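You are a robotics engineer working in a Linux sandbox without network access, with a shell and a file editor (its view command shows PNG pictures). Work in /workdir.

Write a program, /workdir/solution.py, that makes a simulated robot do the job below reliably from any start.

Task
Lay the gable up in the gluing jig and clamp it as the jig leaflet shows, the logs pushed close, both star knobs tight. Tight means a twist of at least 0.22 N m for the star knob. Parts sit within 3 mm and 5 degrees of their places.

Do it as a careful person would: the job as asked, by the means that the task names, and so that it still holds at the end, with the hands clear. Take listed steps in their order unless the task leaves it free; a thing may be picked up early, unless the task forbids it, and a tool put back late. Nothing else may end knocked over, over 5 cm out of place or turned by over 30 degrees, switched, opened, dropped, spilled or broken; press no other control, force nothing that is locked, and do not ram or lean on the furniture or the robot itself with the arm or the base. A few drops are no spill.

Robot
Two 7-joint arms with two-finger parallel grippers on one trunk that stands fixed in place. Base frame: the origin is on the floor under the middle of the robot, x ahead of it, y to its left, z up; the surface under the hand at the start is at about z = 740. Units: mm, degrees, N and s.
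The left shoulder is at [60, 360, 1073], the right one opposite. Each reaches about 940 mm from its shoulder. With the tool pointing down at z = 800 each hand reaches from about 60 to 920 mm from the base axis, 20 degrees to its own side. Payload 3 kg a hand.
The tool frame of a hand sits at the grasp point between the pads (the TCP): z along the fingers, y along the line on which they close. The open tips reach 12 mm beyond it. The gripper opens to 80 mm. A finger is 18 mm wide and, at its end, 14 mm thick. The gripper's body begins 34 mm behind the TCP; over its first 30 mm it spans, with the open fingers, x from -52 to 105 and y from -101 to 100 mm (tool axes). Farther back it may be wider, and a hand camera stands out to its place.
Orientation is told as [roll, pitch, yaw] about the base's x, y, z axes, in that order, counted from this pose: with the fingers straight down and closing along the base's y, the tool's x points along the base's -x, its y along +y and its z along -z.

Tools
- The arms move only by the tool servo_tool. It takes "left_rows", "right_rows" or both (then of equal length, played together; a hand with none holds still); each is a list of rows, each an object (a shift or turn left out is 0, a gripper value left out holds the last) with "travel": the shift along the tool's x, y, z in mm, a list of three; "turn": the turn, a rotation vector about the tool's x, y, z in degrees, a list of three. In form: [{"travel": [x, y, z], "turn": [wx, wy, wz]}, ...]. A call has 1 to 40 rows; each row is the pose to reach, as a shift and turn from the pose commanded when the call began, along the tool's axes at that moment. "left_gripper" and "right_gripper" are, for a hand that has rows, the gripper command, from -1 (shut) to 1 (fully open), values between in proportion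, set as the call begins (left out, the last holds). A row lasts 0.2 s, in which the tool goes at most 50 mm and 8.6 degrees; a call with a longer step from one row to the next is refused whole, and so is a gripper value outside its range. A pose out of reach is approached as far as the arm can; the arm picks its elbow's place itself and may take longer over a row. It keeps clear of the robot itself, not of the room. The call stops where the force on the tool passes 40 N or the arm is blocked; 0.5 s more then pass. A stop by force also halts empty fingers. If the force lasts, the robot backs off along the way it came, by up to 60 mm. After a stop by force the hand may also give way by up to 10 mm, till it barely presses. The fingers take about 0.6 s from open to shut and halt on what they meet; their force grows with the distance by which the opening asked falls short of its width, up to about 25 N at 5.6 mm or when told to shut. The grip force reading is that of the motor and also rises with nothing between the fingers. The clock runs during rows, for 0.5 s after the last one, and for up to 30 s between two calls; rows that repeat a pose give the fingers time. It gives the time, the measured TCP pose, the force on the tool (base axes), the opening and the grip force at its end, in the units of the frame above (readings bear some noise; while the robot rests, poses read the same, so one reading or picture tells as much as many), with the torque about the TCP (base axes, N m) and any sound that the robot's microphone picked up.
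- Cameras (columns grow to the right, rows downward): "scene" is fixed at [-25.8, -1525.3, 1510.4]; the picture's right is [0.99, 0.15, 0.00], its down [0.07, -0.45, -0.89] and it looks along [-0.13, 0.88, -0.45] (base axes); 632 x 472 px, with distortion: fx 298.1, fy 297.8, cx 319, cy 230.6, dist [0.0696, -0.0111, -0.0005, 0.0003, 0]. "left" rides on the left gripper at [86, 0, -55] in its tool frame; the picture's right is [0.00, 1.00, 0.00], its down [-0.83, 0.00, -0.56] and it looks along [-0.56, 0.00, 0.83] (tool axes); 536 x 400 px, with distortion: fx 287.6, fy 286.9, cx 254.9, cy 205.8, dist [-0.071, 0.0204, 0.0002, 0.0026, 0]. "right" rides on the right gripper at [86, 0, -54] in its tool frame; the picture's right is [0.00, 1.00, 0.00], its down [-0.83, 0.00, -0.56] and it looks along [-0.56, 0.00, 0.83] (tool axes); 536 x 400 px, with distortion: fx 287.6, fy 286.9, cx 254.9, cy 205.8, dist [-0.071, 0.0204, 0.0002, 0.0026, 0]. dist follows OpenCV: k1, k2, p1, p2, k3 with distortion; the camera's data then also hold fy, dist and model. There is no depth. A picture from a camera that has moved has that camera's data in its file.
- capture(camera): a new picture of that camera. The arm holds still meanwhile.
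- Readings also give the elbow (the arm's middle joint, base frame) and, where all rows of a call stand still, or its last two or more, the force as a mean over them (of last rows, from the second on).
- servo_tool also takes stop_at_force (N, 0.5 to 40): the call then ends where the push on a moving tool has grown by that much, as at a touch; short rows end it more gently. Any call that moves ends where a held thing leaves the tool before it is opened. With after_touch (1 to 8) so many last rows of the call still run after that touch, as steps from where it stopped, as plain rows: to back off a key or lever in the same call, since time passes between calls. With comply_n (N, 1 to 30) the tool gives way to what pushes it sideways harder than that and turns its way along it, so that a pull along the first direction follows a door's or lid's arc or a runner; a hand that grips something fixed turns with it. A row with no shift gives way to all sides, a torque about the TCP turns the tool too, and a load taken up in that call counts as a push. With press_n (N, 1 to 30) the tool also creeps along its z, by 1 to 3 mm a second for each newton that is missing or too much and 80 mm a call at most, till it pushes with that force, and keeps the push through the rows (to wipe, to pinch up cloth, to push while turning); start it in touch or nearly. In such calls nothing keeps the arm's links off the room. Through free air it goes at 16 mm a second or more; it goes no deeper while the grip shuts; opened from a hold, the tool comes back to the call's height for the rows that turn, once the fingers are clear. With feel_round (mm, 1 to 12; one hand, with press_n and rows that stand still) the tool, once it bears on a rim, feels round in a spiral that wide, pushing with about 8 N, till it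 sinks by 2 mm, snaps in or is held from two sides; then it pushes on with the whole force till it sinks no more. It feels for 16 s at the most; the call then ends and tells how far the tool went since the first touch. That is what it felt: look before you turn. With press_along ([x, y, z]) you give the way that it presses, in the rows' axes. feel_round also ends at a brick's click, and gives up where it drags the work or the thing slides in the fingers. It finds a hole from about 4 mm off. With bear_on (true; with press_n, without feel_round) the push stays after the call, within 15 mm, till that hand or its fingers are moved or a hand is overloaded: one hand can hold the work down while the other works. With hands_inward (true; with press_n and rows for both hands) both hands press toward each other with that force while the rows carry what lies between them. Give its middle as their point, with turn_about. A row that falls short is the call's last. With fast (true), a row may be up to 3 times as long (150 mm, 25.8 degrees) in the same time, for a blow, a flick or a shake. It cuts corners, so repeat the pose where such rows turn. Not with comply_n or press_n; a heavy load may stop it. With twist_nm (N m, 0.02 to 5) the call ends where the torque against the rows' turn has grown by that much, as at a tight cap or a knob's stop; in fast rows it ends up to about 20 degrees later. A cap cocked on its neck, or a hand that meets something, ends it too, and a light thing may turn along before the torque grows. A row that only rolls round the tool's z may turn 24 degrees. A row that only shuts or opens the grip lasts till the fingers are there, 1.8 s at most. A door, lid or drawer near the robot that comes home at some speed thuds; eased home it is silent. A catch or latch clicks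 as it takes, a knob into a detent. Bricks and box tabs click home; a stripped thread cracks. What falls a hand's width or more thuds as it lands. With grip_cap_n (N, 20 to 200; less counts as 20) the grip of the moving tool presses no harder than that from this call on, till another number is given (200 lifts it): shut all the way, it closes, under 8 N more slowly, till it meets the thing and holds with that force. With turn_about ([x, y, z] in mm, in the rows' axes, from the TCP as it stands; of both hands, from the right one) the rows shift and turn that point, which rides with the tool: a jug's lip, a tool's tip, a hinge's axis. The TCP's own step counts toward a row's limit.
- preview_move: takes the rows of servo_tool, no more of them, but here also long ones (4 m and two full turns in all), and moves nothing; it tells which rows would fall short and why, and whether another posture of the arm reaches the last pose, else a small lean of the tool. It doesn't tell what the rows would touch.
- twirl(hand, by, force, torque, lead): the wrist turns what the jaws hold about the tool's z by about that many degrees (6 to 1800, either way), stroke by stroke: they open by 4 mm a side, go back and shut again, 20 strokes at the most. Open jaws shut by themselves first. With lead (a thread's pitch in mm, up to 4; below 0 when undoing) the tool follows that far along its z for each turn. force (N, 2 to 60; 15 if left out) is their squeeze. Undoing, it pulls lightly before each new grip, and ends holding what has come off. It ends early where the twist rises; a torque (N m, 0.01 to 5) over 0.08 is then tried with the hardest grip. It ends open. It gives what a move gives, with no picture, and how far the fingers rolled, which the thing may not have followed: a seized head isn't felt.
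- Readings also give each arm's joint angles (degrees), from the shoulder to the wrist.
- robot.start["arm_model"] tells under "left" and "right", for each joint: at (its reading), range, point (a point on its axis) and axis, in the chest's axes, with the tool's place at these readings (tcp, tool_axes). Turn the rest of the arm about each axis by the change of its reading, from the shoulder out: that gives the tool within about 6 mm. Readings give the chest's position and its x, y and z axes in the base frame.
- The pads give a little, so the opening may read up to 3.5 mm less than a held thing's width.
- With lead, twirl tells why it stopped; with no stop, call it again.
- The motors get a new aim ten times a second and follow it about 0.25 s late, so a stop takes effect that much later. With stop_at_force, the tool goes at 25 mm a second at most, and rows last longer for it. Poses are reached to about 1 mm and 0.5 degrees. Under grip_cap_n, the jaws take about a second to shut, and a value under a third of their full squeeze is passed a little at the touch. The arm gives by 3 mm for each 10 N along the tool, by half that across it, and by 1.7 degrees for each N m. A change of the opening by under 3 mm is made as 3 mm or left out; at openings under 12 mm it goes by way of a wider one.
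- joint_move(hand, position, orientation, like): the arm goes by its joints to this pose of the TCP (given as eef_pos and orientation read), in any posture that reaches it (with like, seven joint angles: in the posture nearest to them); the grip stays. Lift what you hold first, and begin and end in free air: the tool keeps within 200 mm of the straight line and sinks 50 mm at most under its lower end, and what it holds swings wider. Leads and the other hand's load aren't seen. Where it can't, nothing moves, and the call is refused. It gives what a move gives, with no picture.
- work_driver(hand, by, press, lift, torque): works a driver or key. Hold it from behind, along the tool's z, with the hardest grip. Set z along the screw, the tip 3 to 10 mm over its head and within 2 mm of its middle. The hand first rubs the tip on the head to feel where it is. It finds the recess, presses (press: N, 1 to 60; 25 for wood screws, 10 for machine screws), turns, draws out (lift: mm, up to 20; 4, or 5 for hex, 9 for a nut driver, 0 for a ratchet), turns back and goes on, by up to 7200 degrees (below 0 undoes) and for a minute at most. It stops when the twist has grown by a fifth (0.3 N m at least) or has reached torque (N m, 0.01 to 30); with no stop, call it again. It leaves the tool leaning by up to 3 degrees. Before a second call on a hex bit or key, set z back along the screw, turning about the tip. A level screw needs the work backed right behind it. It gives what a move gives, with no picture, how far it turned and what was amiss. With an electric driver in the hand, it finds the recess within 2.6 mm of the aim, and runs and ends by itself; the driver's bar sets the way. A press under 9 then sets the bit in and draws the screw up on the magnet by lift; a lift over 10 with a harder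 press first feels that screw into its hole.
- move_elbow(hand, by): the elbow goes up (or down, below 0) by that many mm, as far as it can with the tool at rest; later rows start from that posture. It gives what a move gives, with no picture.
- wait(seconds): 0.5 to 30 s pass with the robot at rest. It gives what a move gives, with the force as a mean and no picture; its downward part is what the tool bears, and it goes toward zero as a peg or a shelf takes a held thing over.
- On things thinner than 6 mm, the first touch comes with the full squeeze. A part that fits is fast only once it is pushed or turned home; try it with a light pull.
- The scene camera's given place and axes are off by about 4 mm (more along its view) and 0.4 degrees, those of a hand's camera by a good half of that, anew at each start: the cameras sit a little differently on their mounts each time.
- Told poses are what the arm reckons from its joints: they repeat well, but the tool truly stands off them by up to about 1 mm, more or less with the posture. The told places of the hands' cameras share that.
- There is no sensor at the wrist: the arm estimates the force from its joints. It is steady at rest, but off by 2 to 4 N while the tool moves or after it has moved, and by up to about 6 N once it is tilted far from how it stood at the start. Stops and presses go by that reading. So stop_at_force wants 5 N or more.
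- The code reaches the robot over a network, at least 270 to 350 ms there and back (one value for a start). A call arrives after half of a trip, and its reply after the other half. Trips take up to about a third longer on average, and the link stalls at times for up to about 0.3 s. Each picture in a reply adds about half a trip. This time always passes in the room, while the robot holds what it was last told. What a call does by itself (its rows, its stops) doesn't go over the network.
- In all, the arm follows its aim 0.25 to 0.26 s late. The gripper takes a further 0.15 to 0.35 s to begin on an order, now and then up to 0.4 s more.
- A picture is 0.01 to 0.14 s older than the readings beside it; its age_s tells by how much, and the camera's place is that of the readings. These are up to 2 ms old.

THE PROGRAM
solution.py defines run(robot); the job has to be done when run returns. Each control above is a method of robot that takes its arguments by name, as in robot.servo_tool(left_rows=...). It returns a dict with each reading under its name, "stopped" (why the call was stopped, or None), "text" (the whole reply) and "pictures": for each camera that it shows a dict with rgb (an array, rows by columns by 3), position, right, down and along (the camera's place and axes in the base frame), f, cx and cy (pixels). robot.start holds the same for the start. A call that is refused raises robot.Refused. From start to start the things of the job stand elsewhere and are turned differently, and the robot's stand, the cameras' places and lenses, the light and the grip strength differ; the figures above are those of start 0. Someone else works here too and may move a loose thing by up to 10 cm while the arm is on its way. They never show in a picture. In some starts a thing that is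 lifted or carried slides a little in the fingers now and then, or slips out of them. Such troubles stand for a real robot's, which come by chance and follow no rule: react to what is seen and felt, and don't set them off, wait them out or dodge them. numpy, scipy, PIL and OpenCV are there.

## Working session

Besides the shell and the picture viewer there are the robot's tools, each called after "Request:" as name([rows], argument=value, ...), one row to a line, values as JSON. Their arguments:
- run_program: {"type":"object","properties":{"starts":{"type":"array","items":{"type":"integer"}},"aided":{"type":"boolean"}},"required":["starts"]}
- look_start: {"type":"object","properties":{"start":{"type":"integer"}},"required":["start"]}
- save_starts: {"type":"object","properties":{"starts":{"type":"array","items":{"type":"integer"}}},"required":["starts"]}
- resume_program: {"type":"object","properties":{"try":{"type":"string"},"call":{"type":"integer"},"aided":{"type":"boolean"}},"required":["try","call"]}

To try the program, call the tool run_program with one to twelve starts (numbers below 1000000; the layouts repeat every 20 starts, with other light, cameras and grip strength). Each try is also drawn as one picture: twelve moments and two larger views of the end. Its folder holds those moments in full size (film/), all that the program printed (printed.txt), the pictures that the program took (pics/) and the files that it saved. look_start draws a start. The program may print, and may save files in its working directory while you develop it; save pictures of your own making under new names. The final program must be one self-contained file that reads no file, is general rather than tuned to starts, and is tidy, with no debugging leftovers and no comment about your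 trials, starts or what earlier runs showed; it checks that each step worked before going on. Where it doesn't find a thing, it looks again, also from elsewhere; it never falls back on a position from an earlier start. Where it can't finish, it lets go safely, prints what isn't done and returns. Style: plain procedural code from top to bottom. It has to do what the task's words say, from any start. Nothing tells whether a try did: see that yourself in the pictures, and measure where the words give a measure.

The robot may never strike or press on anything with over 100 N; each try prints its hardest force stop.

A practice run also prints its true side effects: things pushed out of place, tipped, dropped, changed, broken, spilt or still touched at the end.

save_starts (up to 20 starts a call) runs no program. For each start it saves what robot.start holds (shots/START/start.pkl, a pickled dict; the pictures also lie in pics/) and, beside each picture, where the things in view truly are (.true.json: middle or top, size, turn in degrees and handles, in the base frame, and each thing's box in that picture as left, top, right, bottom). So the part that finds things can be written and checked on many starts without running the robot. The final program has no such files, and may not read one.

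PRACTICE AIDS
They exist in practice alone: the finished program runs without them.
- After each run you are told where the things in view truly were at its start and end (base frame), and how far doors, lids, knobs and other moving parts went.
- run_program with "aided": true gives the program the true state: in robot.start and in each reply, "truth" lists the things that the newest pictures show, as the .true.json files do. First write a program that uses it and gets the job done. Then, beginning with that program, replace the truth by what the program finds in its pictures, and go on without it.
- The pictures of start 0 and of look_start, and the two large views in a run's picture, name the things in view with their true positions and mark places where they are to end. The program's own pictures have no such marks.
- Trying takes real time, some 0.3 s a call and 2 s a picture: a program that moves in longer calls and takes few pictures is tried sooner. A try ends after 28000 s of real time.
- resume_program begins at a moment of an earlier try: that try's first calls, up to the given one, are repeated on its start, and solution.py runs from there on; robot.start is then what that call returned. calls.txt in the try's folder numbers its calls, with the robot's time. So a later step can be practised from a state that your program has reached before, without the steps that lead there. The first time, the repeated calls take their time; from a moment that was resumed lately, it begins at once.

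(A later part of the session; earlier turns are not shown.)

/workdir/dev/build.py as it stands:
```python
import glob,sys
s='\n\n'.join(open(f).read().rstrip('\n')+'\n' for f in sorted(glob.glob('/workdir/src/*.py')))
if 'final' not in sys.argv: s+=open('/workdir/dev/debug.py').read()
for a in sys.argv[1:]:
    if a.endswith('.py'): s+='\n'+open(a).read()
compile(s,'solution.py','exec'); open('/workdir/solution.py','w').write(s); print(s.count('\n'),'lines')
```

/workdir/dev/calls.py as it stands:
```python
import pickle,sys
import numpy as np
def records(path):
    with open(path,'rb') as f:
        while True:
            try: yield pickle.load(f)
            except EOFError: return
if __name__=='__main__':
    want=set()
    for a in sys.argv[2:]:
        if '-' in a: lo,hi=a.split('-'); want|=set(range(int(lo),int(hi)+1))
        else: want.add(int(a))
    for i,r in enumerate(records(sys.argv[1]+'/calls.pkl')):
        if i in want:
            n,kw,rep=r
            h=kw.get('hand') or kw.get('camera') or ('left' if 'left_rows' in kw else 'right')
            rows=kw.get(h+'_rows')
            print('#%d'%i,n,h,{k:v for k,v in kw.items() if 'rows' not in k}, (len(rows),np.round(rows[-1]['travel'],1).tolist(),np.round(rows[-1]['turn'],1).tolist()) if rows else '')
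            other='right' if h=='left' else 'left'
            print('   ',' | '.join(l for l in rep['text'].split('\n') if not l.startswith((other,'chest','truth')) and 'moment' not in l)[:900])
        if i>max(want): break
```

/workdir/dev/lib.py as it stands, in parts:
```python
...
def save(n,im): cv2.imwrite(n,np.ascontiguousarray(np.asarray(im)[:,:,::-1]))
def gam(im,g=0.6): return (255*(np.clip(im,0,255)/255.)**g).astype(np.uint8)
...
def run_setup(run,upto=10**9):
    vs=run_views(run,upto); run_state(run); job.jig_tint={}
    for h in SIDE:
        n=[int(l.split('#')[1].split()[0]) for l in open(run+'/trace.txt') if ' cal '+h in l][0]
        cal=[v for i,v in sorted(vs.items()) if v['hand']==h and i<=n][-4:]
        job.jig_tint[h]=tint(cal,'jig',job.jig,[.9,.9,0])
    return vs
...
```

Request:
run_program(starts=[265,266,267,268,269,270,271,272,273,280,283,284], aided=true)

```text
start 265: the program ran to its end; ended at 1021 s after 282 calls; force stops 0; side effects: none; picture: runs/035_start265/film.png
truly, at the start (base frame, mm): eaves mitered log middle [475.0, 371.0, 756.0], turned -90.0 degrees; lower mitered log middle [314.0, 327.0, 756.0], turned 131.0 degrees; upper mitered log middle [553.0, 314.0, 756.0], turned 90.0 degrees; peak mitered log middle [322.0, 456.0, 756.0], turned -178.0 degrees; heel spacer middle [519.0, -266.0, 756.0], turned -52.0 degrees; clamping bar middle [304.0, -157.0, 755.0], turned 117.0 degrees; thick washer middle [470.0, -145.0, 758.0], turned -90.0 degrees; heel spacer middle [290.0, -288.0, 752.0], turned 99.0 degrees; clamping bar middle [400.0, -215.0, 755.0], turned -90.0 degrees; thick washer middle [470.0, -215.0, 758.0], turned -90.0 degrees; star knob middle [592.0, -283.0, 759.0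], turned -70.0 degrees; star knob middle [516.0, -348.0, 759.0], turned 1.0 degrees; gable stock board middle [450.0, 375.0, 744.0], turned -90.0 degrees; doll blanket middle [744.0, 525.0, 761.0], its own corners [[713.0, 525.0, 741.0], [721.0, 426.0, 742.0], [759.0, 457.0, 753.0], [848.0, 642.0, 750.0]], 29% lying open; jig leaflet middle [724.0, 128.0, 873.0], turned -92.0 degrees; gluing jig middle [470.0, 70.0, 771.0], turned -90.0 degrees
truly, at the end (base frame, mm): eaves mitered log middle [409.0, 70.0, 768.0], turned -90.0 degrees; lower mitered log middle [429.0, 70.0, 768.0], turned -90.0 degrees; upper mitered log middle [448.0, 70.0, 768.0], turned -90.0 degrees; peak mitered log middle [468.0, 70.0, 768.0], turned -90.0 degrees; heel spacer middle [545.0, 105.0, 768.0], turned -22.0 degrees; clamping bar middle [477.0, 35.0, 781.0], turned 0.0 degrees; thick washer middle [502.0, 35.0, 789.0], turned -90.0 degrees; heel spacer middle [545.0, 35.0, 768.0], turned -16.0 degrees; clamping bar middle [477.0, 106.0, 781.0], turned -1.0 degrees; star knob middle [503.0, 35.0, 801.0], turned -83.0 degrees; star knob middle [503.0, 105.0, 801.0], turned 4.0 degrees
The gable is laid up and clamped.

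start 266: the program ran to its end; ended at 956 s after 270 calls; force stops 0; side effects: none; picture: runs/035_start266/film.png
truly, at the start (base frame, mm): eaves mitered log middle [475.0, 421.0, 756.0], turned -90.0 degrees; lower mitered log middle [345.0, 437.0, 756.0], turned -90.0 degrees; upper mitered log middle [540.0, 413.0, 756.0], turned -90.0 degrees; peak mitered log middle [437.0, 526.0, 756.0], turned -84.0 degrees; heel spacer middle [456.0, -277.0, 756.0], turned -3.0 degrees; clamping bar middle [318.0, -210.0, 755.0], turned 121.0 degrees; thick washer middle [482.0, -104.0, 758.0], turned -89.0 degrees; clamping bar middle [414.0, -176.0, 755.0], turned -89.0 degrees; thick washer middle [484.0, -174.0, 758.0], turned -89.0 degrees; star knob middle [568.0, -299.0, 759.0], turned 92.0 degrees; star knob middle [549.0, -189.0, 759.0], turned 99.0 degrees; clamp board middle [464.0, -195.0, 751.0], turned -89.0 degrees; gluing jig middle [470.0, 120.0, 771.0], turned -90.0 degrees; gable stock board middle [450.0, 425.0, 744.0], turned -90.0 degrees; jig leaflet middle [735.0, 170.0, 873.0], turned -90.0 degrees; bed leaflet middle [739.0, -300.0, 873.0], turned -90.0 degrees
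truly, at the end (base frame, mm): eaves mitered log middle [409.0, 120.0, 768.0], turned -90.0 degrees; lower mitered log middle [429.0, 120.0, 768.0], turned -90.0 degrees; upper mitered log middle [448.0, 120.0, 768.0], turned -90.0 degrees; peak mitered log middle [468.0, 119.0, 768.0], turned -90.0 degrees; heel spacer middle [545.0, 155.0, 768.0], turned 26.0 degrees; clamping bar middle [477.0, 84.0, 781.0], turned 0.0 degrees; thick washer middle [503.0, 84.0, 789.0], turned -73.0 degrees; heel spacer middle [545.0, 85.0, 768.0], turned -167.0 degrees; clamping bar middle [477.0, 154.0, 781.0], turned 0.0 degrees; star knob middle [503.0, 154.0, 801.0], turned 99.0 degrees; star knob middle [503.0, 84.0, 801.0], turned 76.0 degrees
truly, parts that move: gift box lid flap turns from 90 (shut) to 0 (open) degrees: 0 at the start, 0 to 0 on the way, 0 at the end
Setback: the bar is no longer where it was
The gable is laid up and clamped.

start 267: the program ran to its end; ended at 893 s after 252 calls; force stops 0; side effects: none; picture: runs/035_start267/film.png
truly, at the start (base frame, mm): eaves mitered log middle [558.0, 322.0, 756.0], turned -89.0 degrees; lower mitered log middle [427.0, 336.0, 756.0], turned -89.0 degrees; upper mitered log middle [623.0, 315.0, 756.0], turned -89.0 degrees; peak mitered log middle [489.0, 402.0, 756.0], turned -112.0 degrees; heel spacer middle [412.0, -210.0, 756.0], turned 106.0 degrees; clamping bar middle [635.0, -429.0, 755.0], turned -78.0 degrees; thick washer middle [570.0, -195.0, 758.0], turned -90.0 degrees; heel spacer middle [509.0, -478.0, 747.0], turned -146.0 degrees; clamping bar middle [407.0, -327.0, 755.0], turned 58.0 degrees; thick washer middle [570.0, -265.0, 758.0], turned -90.0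 degrees; star knob middle [514.0, -371.0, 759.0], turned 149.0 degrees; star knob middle [668.0, -229.0, 759.0], turned -112.0 degrees; gable stock board middle [532.0, 326.0, 744.0], turned -89.0 degrees; clamp board middle [550.0, -285.0, 751.0], turned -90.0 degrees; gluing jig middle [570.0, 20.0, 771.0], turned -90.0 degrees; doll blanket middle [844.0, 475.0, 761.0], its own corners [[813.0, 475.0, 741.0], [821.0, 377.0, 742.0], [859.0, 408.0, 753.0], [948.0, 593.0, 750.0]], 29% lying open
truly, at the end (base frame, mm): eaves mitered log middle [510.0, 19.0, 768.0], turned -90.0 degrees; lower mitered log middle [529.0, 19.0, 768.0], turned -90.0 degrees; upper mitered log middle [549.0, 19.0, 768.0], turned -90.0 degrees; peak mitered log middle [568.0, 19.0, 768.0], turned -90.0 degrees; clamping bar middle [577.0, 54.0, 781.0], turned 0.0 degrees; thick washer middle [603.0, -16.0, 789.0], turned -75.0 degrees; clamping bar middle [578.0, -17.0, 781.0], turned 0.0 degrees; star knob middle [604.0, 54.0, 801.0], turned 143.0 degrees; star knob middle [604.0, -16.0, 801.0], turned -128.0 degrees
truly, parts that move: gift box left front ear turns from 90 (shut) to 0 (open) degrees: -0 at the start, -0 to -0 on the way, -0 at the end; gift box inner wall turns from 90 (shut) to 0 (open) degrees: -0 at the start, -0 to -0 on the way, -0 at the end
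The gable is laid up and clamped.

start 268: the program ran to its end; ended at 938 s after 254 calls; force stops 0; side effects: none; picture: runs/035_start268/film.png
truly, at the start (base frame, mm): eaves mitered log middle [475.0, 271.0, 756.0], turned -90.0 degrees; lower mitered log middle [308.0, 348.0, 756.0], turned -114.0 degrees; upper mitered log middle [540.0, 263.0, 756.0], turned -90.0 degrees; peak mitered log middle [410.0, 279.0, 756.0], turned -90.0 degrees; heel spacer middle [416.0, -351.0, 756.0], turned -92.0 degrees; clamping bar middle [303.0, -405.0, 755.0], turned -87.0 degrees; thick washer middle [449.0, -243.0, 758.0], turned -92.0 degrees; heel spacer middle [553.0, -342.0, 756.0], turned 68.0 degrees; clamping bar middle [477.0, -446.0, 755.0], turned 146.0 degrees; thick washer middle [447.0, -312.0, 758.0], turned -92.0 degrees; star knob middle [537.0, -263.0, 759.0], turned 161.0 degrees; star knob middle [493.0, -326.0, 759.0], turned -86.0 degrees; clamp board middle [426.0, -332.0, 751.0], turned -92.0 degrees; jig leaflet middle [725.0, 71.0, 873.0], turned -90.0 degrees; gable stock board middle [450.0, 275.0, 744.0], turned -90.0 degrees; gluing jig middle [470.0, -30.0, 771.0], turned -90.0 degrees
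truly, at the end (base frame, mm): eaves mitered log middle [408.0, -31.0, 768.0], turned -91.0 degrees; lower mitered log middle [427.0, -32.0, 768.0], turned -91.0 degrees; upper mitered log middle [447.0, -32.0, 768.0], turned -91.0 degrees; peak mitered log middle [467.0, -32.0, 768.0], turned -91.0 degrees; thick washer middle [501.0, -68.0, 789.0], turned -78.0 degrees; star knob middle [502.0, 3.0, 801.0], turned 141.0 degrees
truly, parts that move: gift box left back ear turns from 90 (shut) to 0 (open) degrees: 0 at the start, 0 to 0 on the way, 0 at the end
The gable is laid up and clamped.

start 269: the program ran to its end; ended at 1034 s after 299 calls; force stops 0; side effects: none; picture: runs/035_start269/film.png
truly, at the start (base frame, mm): eaves mitered log middle [625.0, 371.0, 756.0], turned -90.0 degrees; lower mitered log middle [484.0, 417.0, 756.0], turned -61.0 degrees; upper mitered log middle [690.0, 363.0, 756.0], turned -90.0 degrees; peak mitered log middle [560.0, 379.0, 756.0], turned -90.0 degrees; heel spacer middle [722.0, -287.0, 756.0], turned -45.0 degrees; clamping bar middle [480.0, -214.0, 755.0], turned -94.0 degrees; thick washer middle [615.0, -153.0, 758.0], turned -94.0 degrees; clamping bar middle [532.0, -198.0, 755.0], turned -104.0 degrees; thick washer middle [610.0, -223.0, 758.0], turned -94.0 degrees; star knob middle [603.0, -368.0, 759.0], turned 168.0 degrees; star knob middle [682.0, -382.0, 759.0], turned -128.0 degrees; gable stock board middle [600.0, 375.0, 744.0], turned -90.0 degrees; clamp board middle [589.0, -241.0, 751.0], turned -94.0 degrees; gluing jig middle [620.0, 70.0, 771.0], turned -90.0 degrees; bed leaflet middle [889.0, -350.0, 873.0], turned -90.0 degrees; jig leaflet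 middle [875.0, 108.0, 873.0], turned -89.0 degrees
truly, at the end (base frame, mm): eaves mitered log middle [560.0, 70.0, 768.0], turned -90.0 degrees; lower mitered log middle [579.0, 70.0, 768.0], turned -90.0 degrees; upper mitered log middle [599.0, 70.0, 768.0], turned -90.0 degrees; peak mitered log middle [619.0, 70.0, 768.0], turned -90.0 degrees; heel spacer middle [696.0, 35.0, 768.0], turned -29.0 degrees; clamping bar middle [627.0, 35.0, 781.0], turned 0.0 degrees; thick washer middle [654.0, 34.0, 789.0], turned -77.0 degrees; heel spacer middle [696.0, 105.0, 768.0], turned 46.0 degrees; clamping bar middle [627.0, 105.0, 781.0], turned 0.0 degrees; star knob middle [654.0, 35.0, 801.0], turned 158.0 degrees; star knob middle [654.0, 105.0, 801.0], turned -128.0 degrees
truly, parts that move: gift box left front ear turns from 90 (shut) to 0 (open) degrees: -0 at the start, -0 to -0 on the way, -0 at the end
Setback: the upper log slipped out of the fingers
Setback: the bar slipped out of the fingers
The gable is laid up and clamped.

start 270: the program ran to its end; ended at 928 s after 277 calls; force stops 0; side effects: none; picture: runs/035_start270/film.png
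truly, at the start (base frame, mm): eaves mitered log middle [625.0, 321.0, 756.0], turned -90.0 degrees; lower mitered log middle [453.0, 321.0, 756.0], turned -117.0 degrees; upper mitered log middle [683.0, 248.0, 756.0], turned 79.0 degrees; peak mitered log middle [560.0, 329.0, 756.0], turned -90.0 degrees; heel spacer middle [499.0, -373.0, 756.0], turned -130.0 degrees; clamping bar middle [463.0, -251.0, 755.0], turned -90.0 degrees; thick washer middle [622.0, -190.0, 758.0], turned -91.0 degrees; heel spacer middle [695.0, -433.0, 753.0], turned 43.0 degrees; clamping bar middle [556.0, -328.0, 755.0], turned -89.0 degrees; thick washer middle [622.0, -260.0, 758.0], turned -91.0 degrees; star knob middle [731.0, -218.0, 759.0], turned -177.0 degrees; star knob middle [565.0, -206.0, 759.0], turned -8.0 degrees; clamp board middle [601.0, -280.0, 751.0], turned -91.0 degrees; gable stock board middle [600.0, 325.0, 744.0], turned -90.0 degrees; gluing jig middle [620.0, 20.0, 771.0], turned -90.0 degrees; jig leaflet middle [873.0, 49.0, 873.0], turned -90.0 degrees
truly, at the end (base frame, mm): eaves mitered log middle [560.0, 19.0, 768.0], turned -91.0 degrees; lower mitered log middle [579.0, 19.0, 768.0], turned -91.0 degrees; upper mitered log middle [599.0, 20.0, 768.0], turned -91.0 degrees; peak mitered log middle [618.0, 20.0, 768.0], turned -91.0 degrees; clamping bar middle [627.0, 54.0, 781.0], turned 0.0 degrees; thick washer middle [654.0, -16.0, 789.0], turned -75.0 degrees; clamping bar middle [627.0, -15.0, 781.0], turned 0.0 degrees; star knob middle [654.0, -15.0, 801.0], turned 155.0 degrees; star knob middle [654.0, 55.0, 801.0], turned -34.0 degrees
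truly, parts that move: gift box left side turns from 90 (shut) to 0 (open) degrees: 0 at the start, 0 to 0 on the way, 0 at the end; gift box left lid wing turns from 90 (shut) to 0 (open) degrees: 0 at the start, 0 to 0 on the way, 0 at the end; gift box lid turns from 90 (shut) to 0 (open) degrees: 0 at the start, 0 to 0 on the way, 0 at the end; gift box lid flap turns from 90 (shut) to 0 (open) degrees: 0 at the start, 0 to 0 on the way, 0 at the end; gift box left back ear turns from 90 (shut) to 0 (open) degrees: 0 at the start, 0 to 0 on the way, 0 at the end; gift box left front ear turns from 90 (shut) to 0 (open) degrees: -0 at the start, -0 to -0 on the way, -0 at the end; gift box inner wall turns from 90 (shut) to 0 (open) degrees: -0 at the start, -0 to -0 on the way, -0 at the end
Setback: the upper log slipped out of the fingers
Setback: the eaves log is no longer where it was
The gable is laid up and clamped.

start 271: the program ran to its end; ended at 942 s after 266 calls; force stops 0; side effects: none; picture: runs/035_start271/film.png
truly, at the start (base frame, mm): eaves mitered log middle [575.0, 271.0, 756.0], turned -90.0 degrees; upper mitered log middle [640.0, 263.0, 756.0], turned -90.0 degrees; peak mitered log middle [401.0, 199.0, 756.0], turned 166.0 degrees; heel spacer middle [625.0, -436.0, 756.0], turned -58.0 degrees; clamping bar middle [383.0, -329.0, 746.0], turned 93.0 degrees; thick washer middle [570.0, -245.0, 758.0], turned -90.0 degrees; heel spacer middle [545.0, -477.0, 756.0], turned 149.0 degrees; clamping bar middle [500.0, -315.0, 755.0], turned -90.0 degrees; thick washer middle [570.0, -315.0, 758.0], turned -90.0 degrees; star knob middle [643.0, -372.0, 759.0], turned -177.0 degrees; star knob middle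 [447.0, -340.0, 759.0], turned -99.0 degrees; clamp board middle [550.0, -335.0, 751.0], turned -90.0 degrees; bed leaflet middle [839.0, -450.0, 873.0], turned -90.0 degrees; jig leaflet middle [818.0, 14.0, 873.0], turned -89.0 degrees; gluing jig middle [570.0, -30.0, 771.0], turned -90.0 degrees; gable stock board middle [550.0, 275.0, 744.0], turned -90.0 degrees
truly, at the end (base frame, mm): eaves mitered log middle [508.0, -30.0, 768.0], turned -90.0 degrees; lower mitered log middle [528.0, -30.0, 768.0], turned -90.0 degrees; upper mitered log middle [547.0, -30.0, 768.0], turned -90.0 degrees; peak mitered log middle [567.0, -30.0, 768.0], turned -90.0 degrees; clamping bar middle [576.0, -65.0, 781.0], turned 0.0 degrees; thick washer middle [602.0, -65.0, 789.0], turned -74.0 degrees; clamping bar middle [576.0, 4.0, 781.0], turned 0.0 degrees; star knob middle [603.0, 5.0, 801.0], turned 172.0 degrees; star knob middle [602.0, -65.0, 801.0], turned -115.0 degrees
Setback: the upper log is no longer where it was
The gable is laid up and clamped.

start 272: the program ran to its end; ended at 935 s after 255 calls; force stops 0; side effects: none; picture: runs/035_start272/film.png
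truly, at the start (base frame, mm): eaves mitered log middle [631.0, 354.0, 756.0], turned -98.0 degrees; lower mitered log middle [491.0, 398.0, 756.0], turned -92.0 degrees; upper mitered log middle [684.0, 366.0, 756.0], turned -92.0 degrees; peak mitered log middle [726.0, 285.0, 756.0], turned 89.0 degrees; clamping bar middle [492.0, -172.0, 755.0], turned -86.0 degrees; thick washer middle [620.0, -145.0, 758.0], turned -90.0 degrees; heel spacer middle [719.0, -185.0, 756.0], turned -106.0 degrees; clamping bar middle [435.0, -294.0, 746.0], turned -89.0 degrees; thick washer middle [620.0, -215.0, 758.0], turned -90.0 degrees; star knob middle [745.0, -344.0, 759.0], turned 33.0 degrees; star knob middle [632.0, -392.0, 751.0], turned -90.0 degrees; clamp board middle [600.0, -235.0, 751.0], turned -90.0 degrees; bed leaflet middle [889.0, -350.0, 873.0], turned -90.0 degrees; gable stock board middle [595.0, 382.0, 744.0], turned -92.0 degrees; gluing jig middle [620.0, 70.0, 771.0], turned -90.0 degrees; jig leaflet middle [875.0, 105.0, 873.0], turned -91.0 degrees
truly, at the end (base frame, mm): eaves mitered log middle [560.0, 69.0, 768.0], turned -90.0 degrees; lower mitered log middle [579.0, 70.0, 768.0], turned -90.0 degrees; upper mitered log middle [599.0, 70.0, 768.0], turned -90.0 degrees; peak mitered log middle [618.0, 69.0, 768.0], turned -90.0 degrees; heel spacer middle [695.0, 104.0, 768.0], turned -151.0 degrees; clamping bar middle [627.0, 105.0, 781.0], turned -1.0 degrees; thick washer middle [653.0, 34.0, 789.0], turned -76.0 degrees; heel spacer middle [695.0, 34.0, 768.0], turned -105.0 degrees; clamping bar middle [628.0, 34.0, 781.0], turned 0.0 degrees; star knob middle [654.0, 104.0, 801.0], turned 23.0 degrees; star knob middle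 [653.0, 34.0, 801.0], turned -110.0 degrees
The gable is laid up and clamped.

start 273: the program ran to its end; ended at 1066 s after 312 calls; force stops 0; side effects: none; picture: runs/035_start273/film.png
truly, at the start (base frame, mm): eaves mitered log middle [525.0, 271.0, 756.0], turned -90.0 degrees; lower mitered log middle [420.0, 358.0, 756.0], turned -91.0 degrees; upper mitered log middle [590.0, 263.0, 756.0], turned -90.0 degrees; peak mitered log middle [342.0, 232.0, 755.0], turned -114.0 degrees; heel spacer middle [567.0, -304.0, 756.0], turned -168.0 degrees; clamping bar middle [351.0, -265.0, 755.0], turned 60.0 degrees; thick washer middle [521.0, -247.0, 758.0], turned -90.0 degrees; heel spacer middle [624.0, -314.0, 756.0], turned 175.0 degrees; clamping bar middle [441.0, -287.0, 755.0], turned 83.0 degrees; thick washer middle [521.0, -317.0, 758.0], turned -90.0 degrees; star knob middle [648.0, -447.0, 759.0], turned -63.0 degrees; star knob middle [573.0, -415.0, 759.0], turned 38.0 degrees; gable stock board middle [500.0, 275.0, 744.0], turned -90.0 degrees; gluing jig middle [520.0, -30.0, 771.0], turned -90.0 degrees; clamp board middle [501.0, -337.0, 751.0], turned -90.0 degrees; jig leaflet middle [785.0, 20.0, 873.0], turned -90.0 degrees
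truly, at the end (base frame, mm): eaves mitered log middle [457.0, -30.0, 768.0], turned -90.0 degrees; lower mitered log middle [477.0, -29.0, 768.0], turned -90.0 degrees; upper mitered log middle [496.0, -29.0, 768.0], turned -90.0 degrees; peak mitered log middle [516.0, -30.0, 768.0], turned 90.0 degrees; heel spacer middle [593.0, 6.0, 768.0], turned -136.0 degrees; clamping bar middle [525.0, -64.0, 781.0], turned 0.0 degrees; thick washer middle [551.0, -64.0, 789.0], turned -75.0 degrees; heel spacer middle [593.0, -64.0, 768.0], turned -159.0 degrees; clamping bar middle [525.0, 5.0, 781.0], turned 0.0 degrees; star knob middle [551.0, -64.0, 801.0], turned -63.0 degrees; star knob middle [551.0, 6.0, 801.0], turned 39.0 degrees
Setback: the peak log slipped out of the fingers
Setback: the upper log is no longer where it was
Setback: the upper log slipped out of the fingers
The gable is laid up and clamped.

start 280: the program ran to its end; ended at 1047 s after 297 calls; force stops 0; side effects: none; picture: runs/035_start280/film.png
truly, at the start (base frame, mm): eaves mitered log middle [625.0, 321.0, 756.0], turned -90.0 degrees; lower mitered log middle [462.0, 302.0, 756.0], turned -70.0 degrees; upper mitered log middle [690.0, 313.0, 756.0], turned -90.0 degrees; peak mitered log middle [560.0, 403.0, 756.0], turned -118.0 degrees; heel spacer middle [523.0, -412.0, 756.0], turned -54.0 degrees; clamping bar middle [439.0, -377.0, 751.0], turned 92.0 degrees; thick washer middle [610.0, -201.0, 758.0], turned -88.0 degrees; heel spacer middle [437.0, -265.0, 753.0], turned 2.0 degrees; clamping bar middle [530.0, -264.0, 755.0], turned 91.0 degrees; thick washer middle [613.0, -271.0, 758.0], turned -88.0 degrees; star knob middle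 [758.0, -267.0, 753.0], turned 166.0 degrees; star knob middle [673.0, -414.0, 759.0], turned 39.0 degrees; clamp board middle [594.0, -292.0, 751.0], turned -88.0 degrees; gable stock board middle [600.0, 325.0, 744.0], turned -90.0 degrees; gluing jig middle [620.0, 20.0, 771.0], turned -90.0 degrees; bed leaflet middle [889.0, -400.0, 873.0], turned -90.0 degrees
truly, at the end (base frame, mm): eaves mitered log middle [560.0, 20.0, 768.0], turned -90.0 degrees; lower mitered log middle [579.0, 20.0, 768.0], turned -90.0 degrees; upper mitered log middle [599.0, 20.0, 768.0], turned -90.0 degrees; peak mitered log middle [618.0, 20.0, 768.0], turned -90.0 degrees; heel spacer middle [695.0, 55.0, 768.0], turned -24.0 degrees; clamping bar middle [627.0, -15.0, 781.0], turned 0.0 degrees; thick washer middle [653.0, -16.0, 789.0], turned -74.0 degrees; heel spacer middle [696.0, -15.0, 768.0], turned 92.0 degrees; clamping bar middle [627.0, 55.0, 781.0], turned 0.0 degrees; thick washer middle [654.0, 55.0, 789.0], turned -73.0 degrees; star knob middle [653.0, -15.0, 801.0], turned 121.0 degrees; star knob middle [653.0, 55.0, 801.0], turned 33.0 degrees
Setback: the knob is no longer where it was
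The gable is laid up and clamped.

start 283: the program ran to its end; ended at 948 s after 267 calls; force stops 0; side effects: none; picture: runs/035_start283/film.png
truly, at the start (base frame, mm): eaves mitered log middle [649.0, 256.0, 756.0], turned -90.0 degrees; lower mitered log middle [510.0, 228.0, 756.0], turned 106.0 degrees; upper mitered log middle [713.0, 272.0, 756.0], turned -89.0 degrees; peak mitered log middle [582.0, 285.0, 756.0], turned -89.0 degrees; heel spacer middle [541.0, -447.0, 756.0], turned 147.0 degrees; clamping bar middle [540.0, -315.0, 755.0], turned -90.0 degrees; thick washer middle [670.0, -245.0, 758.0], turned -90.0 degrees; heel spacer middle [652.0, -493.0, 747.0], turned -110.0 degrees; clamping bar middle [600.0, -315.0, 755.0], turned -90.0 degrees; thick washer middle [670.0, -315.0, 758.0], turned -90.0 degrees; star knob middle [763.0, -309.0, 759.0], turned 72.0 degrees; star knob middle [816.0, -426.0, 753.0], turned 115.0 degrees; gable stock board middle [622.0, 282.0, 744.0], turned -89.0 degrees; clamp board middle [650.0, -335.0, 751.0], turned -90.0 degrees; gluing jig middle [670.0, -30.0, 771.0], turned -90.0 degrees
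truly, at the end (base frame, mm): eaves mitered log middle [608.0, -30.0, 768.0], turned -90.0 degrees; lower mitered log middle [627.0, -31.0, 768.0], turned -90.0 degrees; upper mitered log middle [647.0, -31.0, 768.0], turned -90.0 degrees; peak mitered log middle [667.0, -31.0, 768.0], turned -90.0 degrees; clamping bar middle [676.0, -66.0, 781.0], turned 0.0 degrees; thick washer middle [701.0, -66.0, 789.0], turned -77.0 degrees; clamping bar middle [675.0, 4.0, 781.0], turned 0.0 degrees; star knob middle [702.0, 4.0, 801.0], turned 62.0 degrees; star knob middle [702.0, -66.0, 801.0], turned 81.0 degrees
The gable is laid up and clamped.

start 284: the program ran to its end; ended at 997 s after 279 calls; force stops 0; side effects: none; picture: runs/035_start284/film.png
truly, at the start (base frame, mm): eaves mitered log middle [625.0, 421.0, 756.0], turned -90.0 degrees; lower mitered log middle [434.0, 364.0, 752.0], turned 100.0 degrees; upper mitered log middle [690.0, 413.0, 756.0], turned -90.0 degrees; peak mitered log middle [531.0, 474.0, 756.0], turned 86.0 degrees; heel spacer middle [641.0, -261.0, 756.0], turned 81.0 degrees; clamping bar middle [454.0, -239.0, 753.0], turned -71.0 degrees; thick washer middle [634.0, -97.0, 758.0], turned -90.0 degrees; heel spacer middle [702.0, -314.0, 756.0], turned -154.0 degrees; clamping bar middle [570.0, -247.0, 755.0], turned -96.0 degrees; thick washer middle [634.0, -167.0, 758.0], turned -90.0 degrees; star knob middle [754.0, -180.0, 759.0], turned -97.0 degrees; star knob middle [712.0, -113.0, 759.0], turned 144.0 degrees; gable stock board middle [600.0, 425.0, 744.0], turned -90.0 degrees; clamp board middle [614.0, -187.0, 751.0], turned -90.0 degrees; gluing jig middle [620.0, 120.0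, 771.0], turned -90.0 degrees
truly, at the end (base frame, mm): eaves mitered log middle [560.0, 119.0, 768.0], turned -90.0 degrees; lower mitered log middle [580.0, 119.0, 768.0], turned -90.0 degrees; upper mitered log middle [599.0, 120.0, 768.0], turned -90.0 degrees; peak mitered log middle [619.0, 119.0, 768.0], turned -90.0 degrees; heel spacer middle [696.0, 154.0, 768.0], turned 97.0 degrees; clamping bar middle [628.0, 155.0, 781.0], turned 0.0 degrees; thick washer middle [654.0, 155.0, 789.0], turned -75.0 degrees; heel spacer middle [696.0, 84.0, 768.0], turned -123.0 degrees; clamping bar middle [627.0, 85.0, 781.0], turned 0.0 degrees; star knob middle [654.0, 84.0, 801.0], turned -120.0 degrees; star knob middle [654.0, 154.0, 801.0], turned 117.0 degrees
Setback: the upper log is no longer where it was
The gable is laid up and clamped.
```

```bash
cd /workdir; sed -n '1,/TOOK upper/p' runs/035_start273/trace.txt | grep -v -E ' fit |jig|cal ' | cut -c1-260 | head -30; for r in runs/035_*; do echo "$r $(grep -c -E 'thread False' $r/trace.txt) $(grep -c ASIDE $r/trace.txt) $(grep -c -E 'SHORT' $r/trace.txt) $(grep -c -E 'PUSHED' $r/trace.txt) $(grep -c -E 'TIGHTENED' $r/trace.txt)"; done
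```

```text
  75 #32   loose eaves [525,271,758,0,0,-90] 0.80 | lower [420,358,757,0,0,-91] 0.66 | upper [590,263,758,0,0,-90] 0.70 | peak [343,232,755,7,6,-114] 0.54
  95 #37 closer peak log [342.6, 232.1, 755.5, 12.1, 4.9, -113.8] 0.57 [([342.0, 232.0, 755.0], -114.0, 14)]
  95 #37 grasp peak log right [340.7, 232.2, 763.3, -12.1, -4.9, 66.2] open 33.5 cost 2.65 
 102 #39 grasp peak log right [340.7, 231.7, 762.9, -12.8, -5.6, 66.3] open 33.5 cost 2.67 
 111 #43 TOOK peak log [0.6, 0.0, 7.7, 180.0, 0.1, 0.0] w 18.8
 111 #44    stop servo_tool [417.6, 99.5, 851.3] F [-0.9, 1.2, -0.7] w 0.0 stopped in row 8 (right hand): the held thing left the tool; the commanded pose is now the measured one ['heard: thud']
 113 #44 MISHAP in put the peak log slipped out of the fingers
 134 #53   loose eaves [525,271,758,0,0,-90] 0.77 | lower [420,358,757,0,0,-91] 0.64 | upper [590,264,758,0,0,-90] 0.71 | peak [380,140,757,0,0,126] 0.81
 150 #55 grasp peak log left [380.1, 140.2, 764.9, -0.1, -0.0, -233.7] open 33.5 cost 3.62 
 159 #59 TOOK peak log [-0.2, 0.0, 8.4, -180.0, -0.1, -180.0] w 18.8
 165 #61 held [-0.3, -0.2, 8.6, 179.9, 0.5, -179.9] world [496.1, -30.0, 837.0, 0.0, -0.6, -89.8] [([495.0, -30.0, 836.0], 90.0, 180)]
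 179 #69    stop servo_tool [496.6, -30.3, 778.1] F [-0.6, -1.2, 0.4] w 0.0 stopped in row 17 (left hand): the force on the tool changed by as much as was asked; the commanded pose now l []
 190 #72 CHECK peak log [-0.0, -0.7, -0.1] -0.68 0.65
 190 #72 CHECK peak log [-0.0, -0.7, -0.1] -0.68 0.65
 196 #74 MISHAP in take the upper log is no longer where it was
 213 #84   loose eaves [525,271,758,0,0,-90] 0.79 | lower [420,358,757,0,0,-91] 0.65 | upper [606,312,758,0,0,-90] 0.68
 223 #86 grasp upper log left [606.7, 341.8, 765.6, 0.2, -11.9, -90.1] open 33.5 cost 4.31 
 233 #90 TOOK upper log [-27.5, 0.0, 14.0, 180.0, -11.9, 180.0] w 18.8
runs/035_start265 0 1 0 0 0
runs/035_start266 0 0 0 0 0
runs/035_start267 0 0 0 0 0
runs/035_start268 0 0 0 0 0
runs/035_start269 0 0 0 0 0
runs/035_start270 0 0 0 0 0
runs/035_start271 0 0 0 0 0
runs/035_start272 0 0 0 0 0
runs/035_start273 0 0 0 0 0
runs/035_start280 0 1 0 0 0
runs/035_start283 0 1 0 0 0
runs/035_start284 0 0 0 1 0
```

```bash
cd /workdir && export OMP_NUM_THREADS=1 OPENBLAS_NUM_THREADS=1 && grep -E "CHECK eaves" runs/035_start273/trace.txt | head -1; python - <<'E'
exec(open('dev/lib.py').read())
import re
n=int([l for l in open('runs/035_start273/trace.txt') if 'CHECK eaves' in l][0].split('#')[1].split()[0])
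vs=run_setup('runs/035_start273',n)
ims=[]
for c,p in ((39,None),(61,None),(n,None)):
    k=max(i for i in vs if i<=c); im=gam(vs[k]['image'])[::-1,::-1]; ims.append(im)
k=max(i for i in vs if i<=55); ims.insert(1,gam(vs[k]['image'])[::-1,::-1])
save('/tmp/a.png',cv2.resize(np.vstack([np.hstack(ims[:2]),np.hstack(ims[2:])]),None,fx=1.4,fy=1.4,interpolation=cv2.INTER_CUBIC))
print([t for t in vs[max(vs)]['truth'] if 'peak' in t['name']])
E
grep -i "log" truth_all.txt | head -3 | cut -c1-250
```

```text
 420 #170 CHECK eaves log [-0.6, -0.1, 0.0] 0.0 0.64
[{'name': 'peak mitered log', 'centre': [519.0, -30.0, 768.0], 'size': [109.0, 20.0, 14.0], 'yaw': 90.0, 'tilt': 180, 'foot_top_z': [761.0, 775.0]}]
   eaves mitered log  [625, 321, 756] -90  
   lower mitered log  [462, 302, 756] -70  
   peak mitered log   [560, 403, 756] -118  
```

View /tmp/a.png

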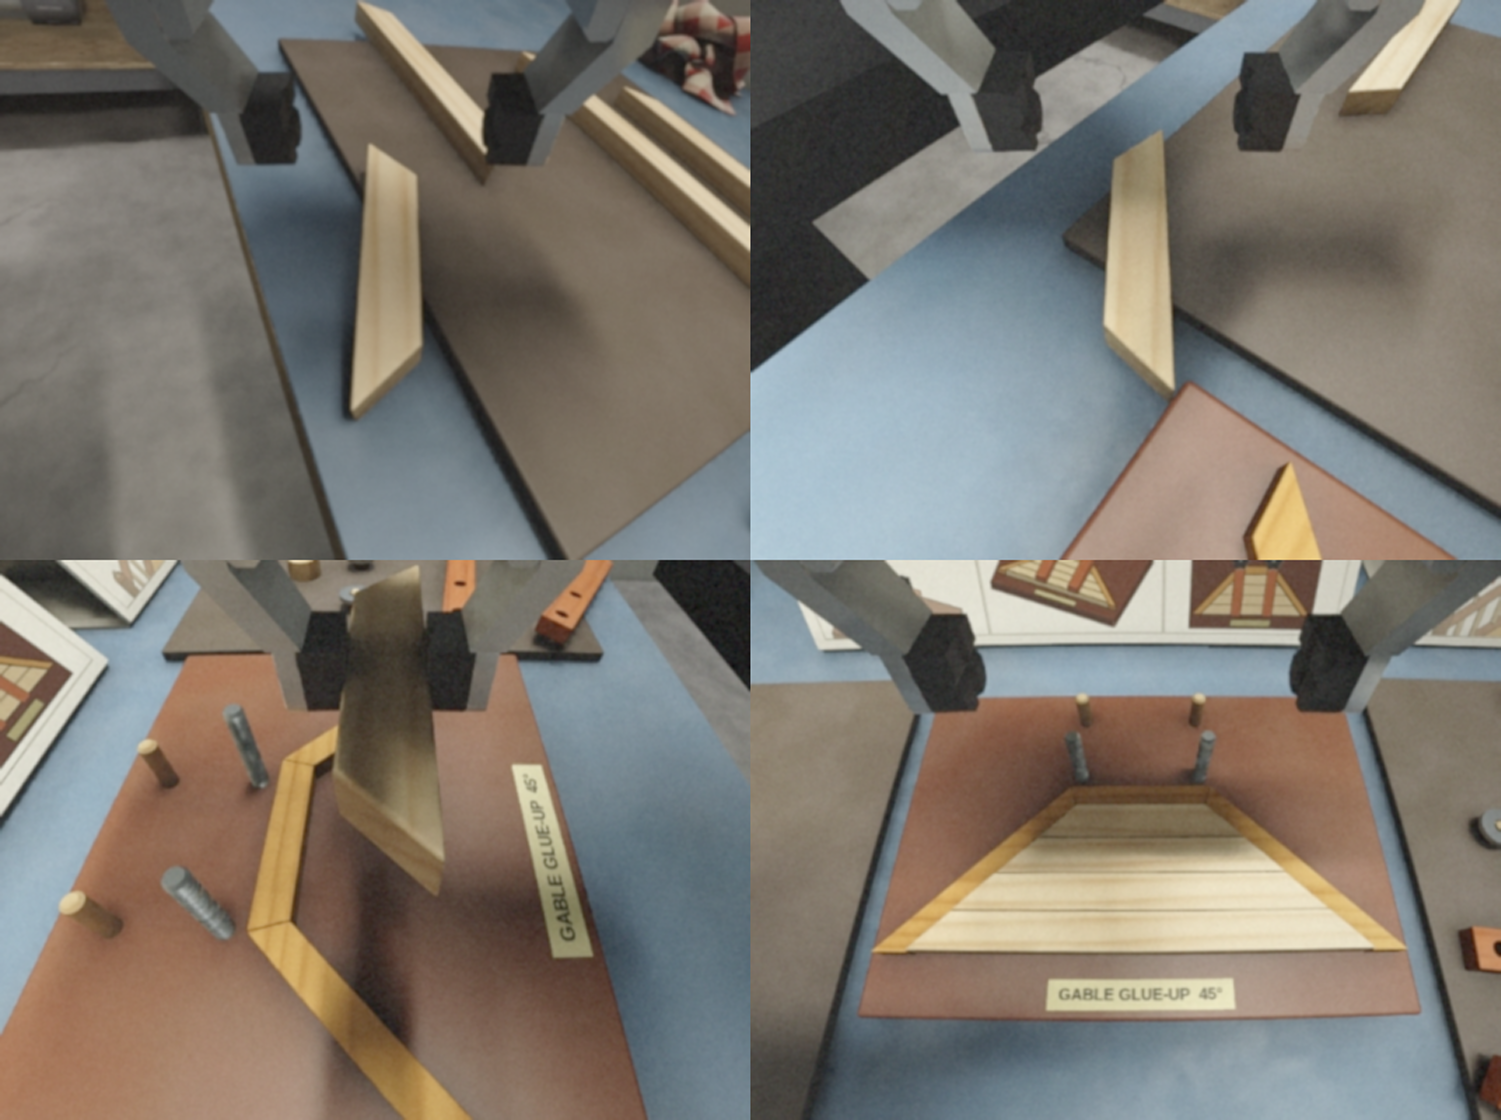

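```bash
cd /workdir && python dev/build.py final && grep -n -i -E "truth|debug|pickle|open\(|trace|trial run|start [0-9]" solution.py; awk 'length>120' solution.py | wc -l; python -m pyflakes solution.py 2>&1 | head; md5sum solution.py; ls runs | grep -E "start3[0-9][0-9]$" | head -3
```

```text
1591 lines
0
python3.13: No module named pyflakes
09aee03b0759f1fdc3a18599c8de072b  solution.py
```

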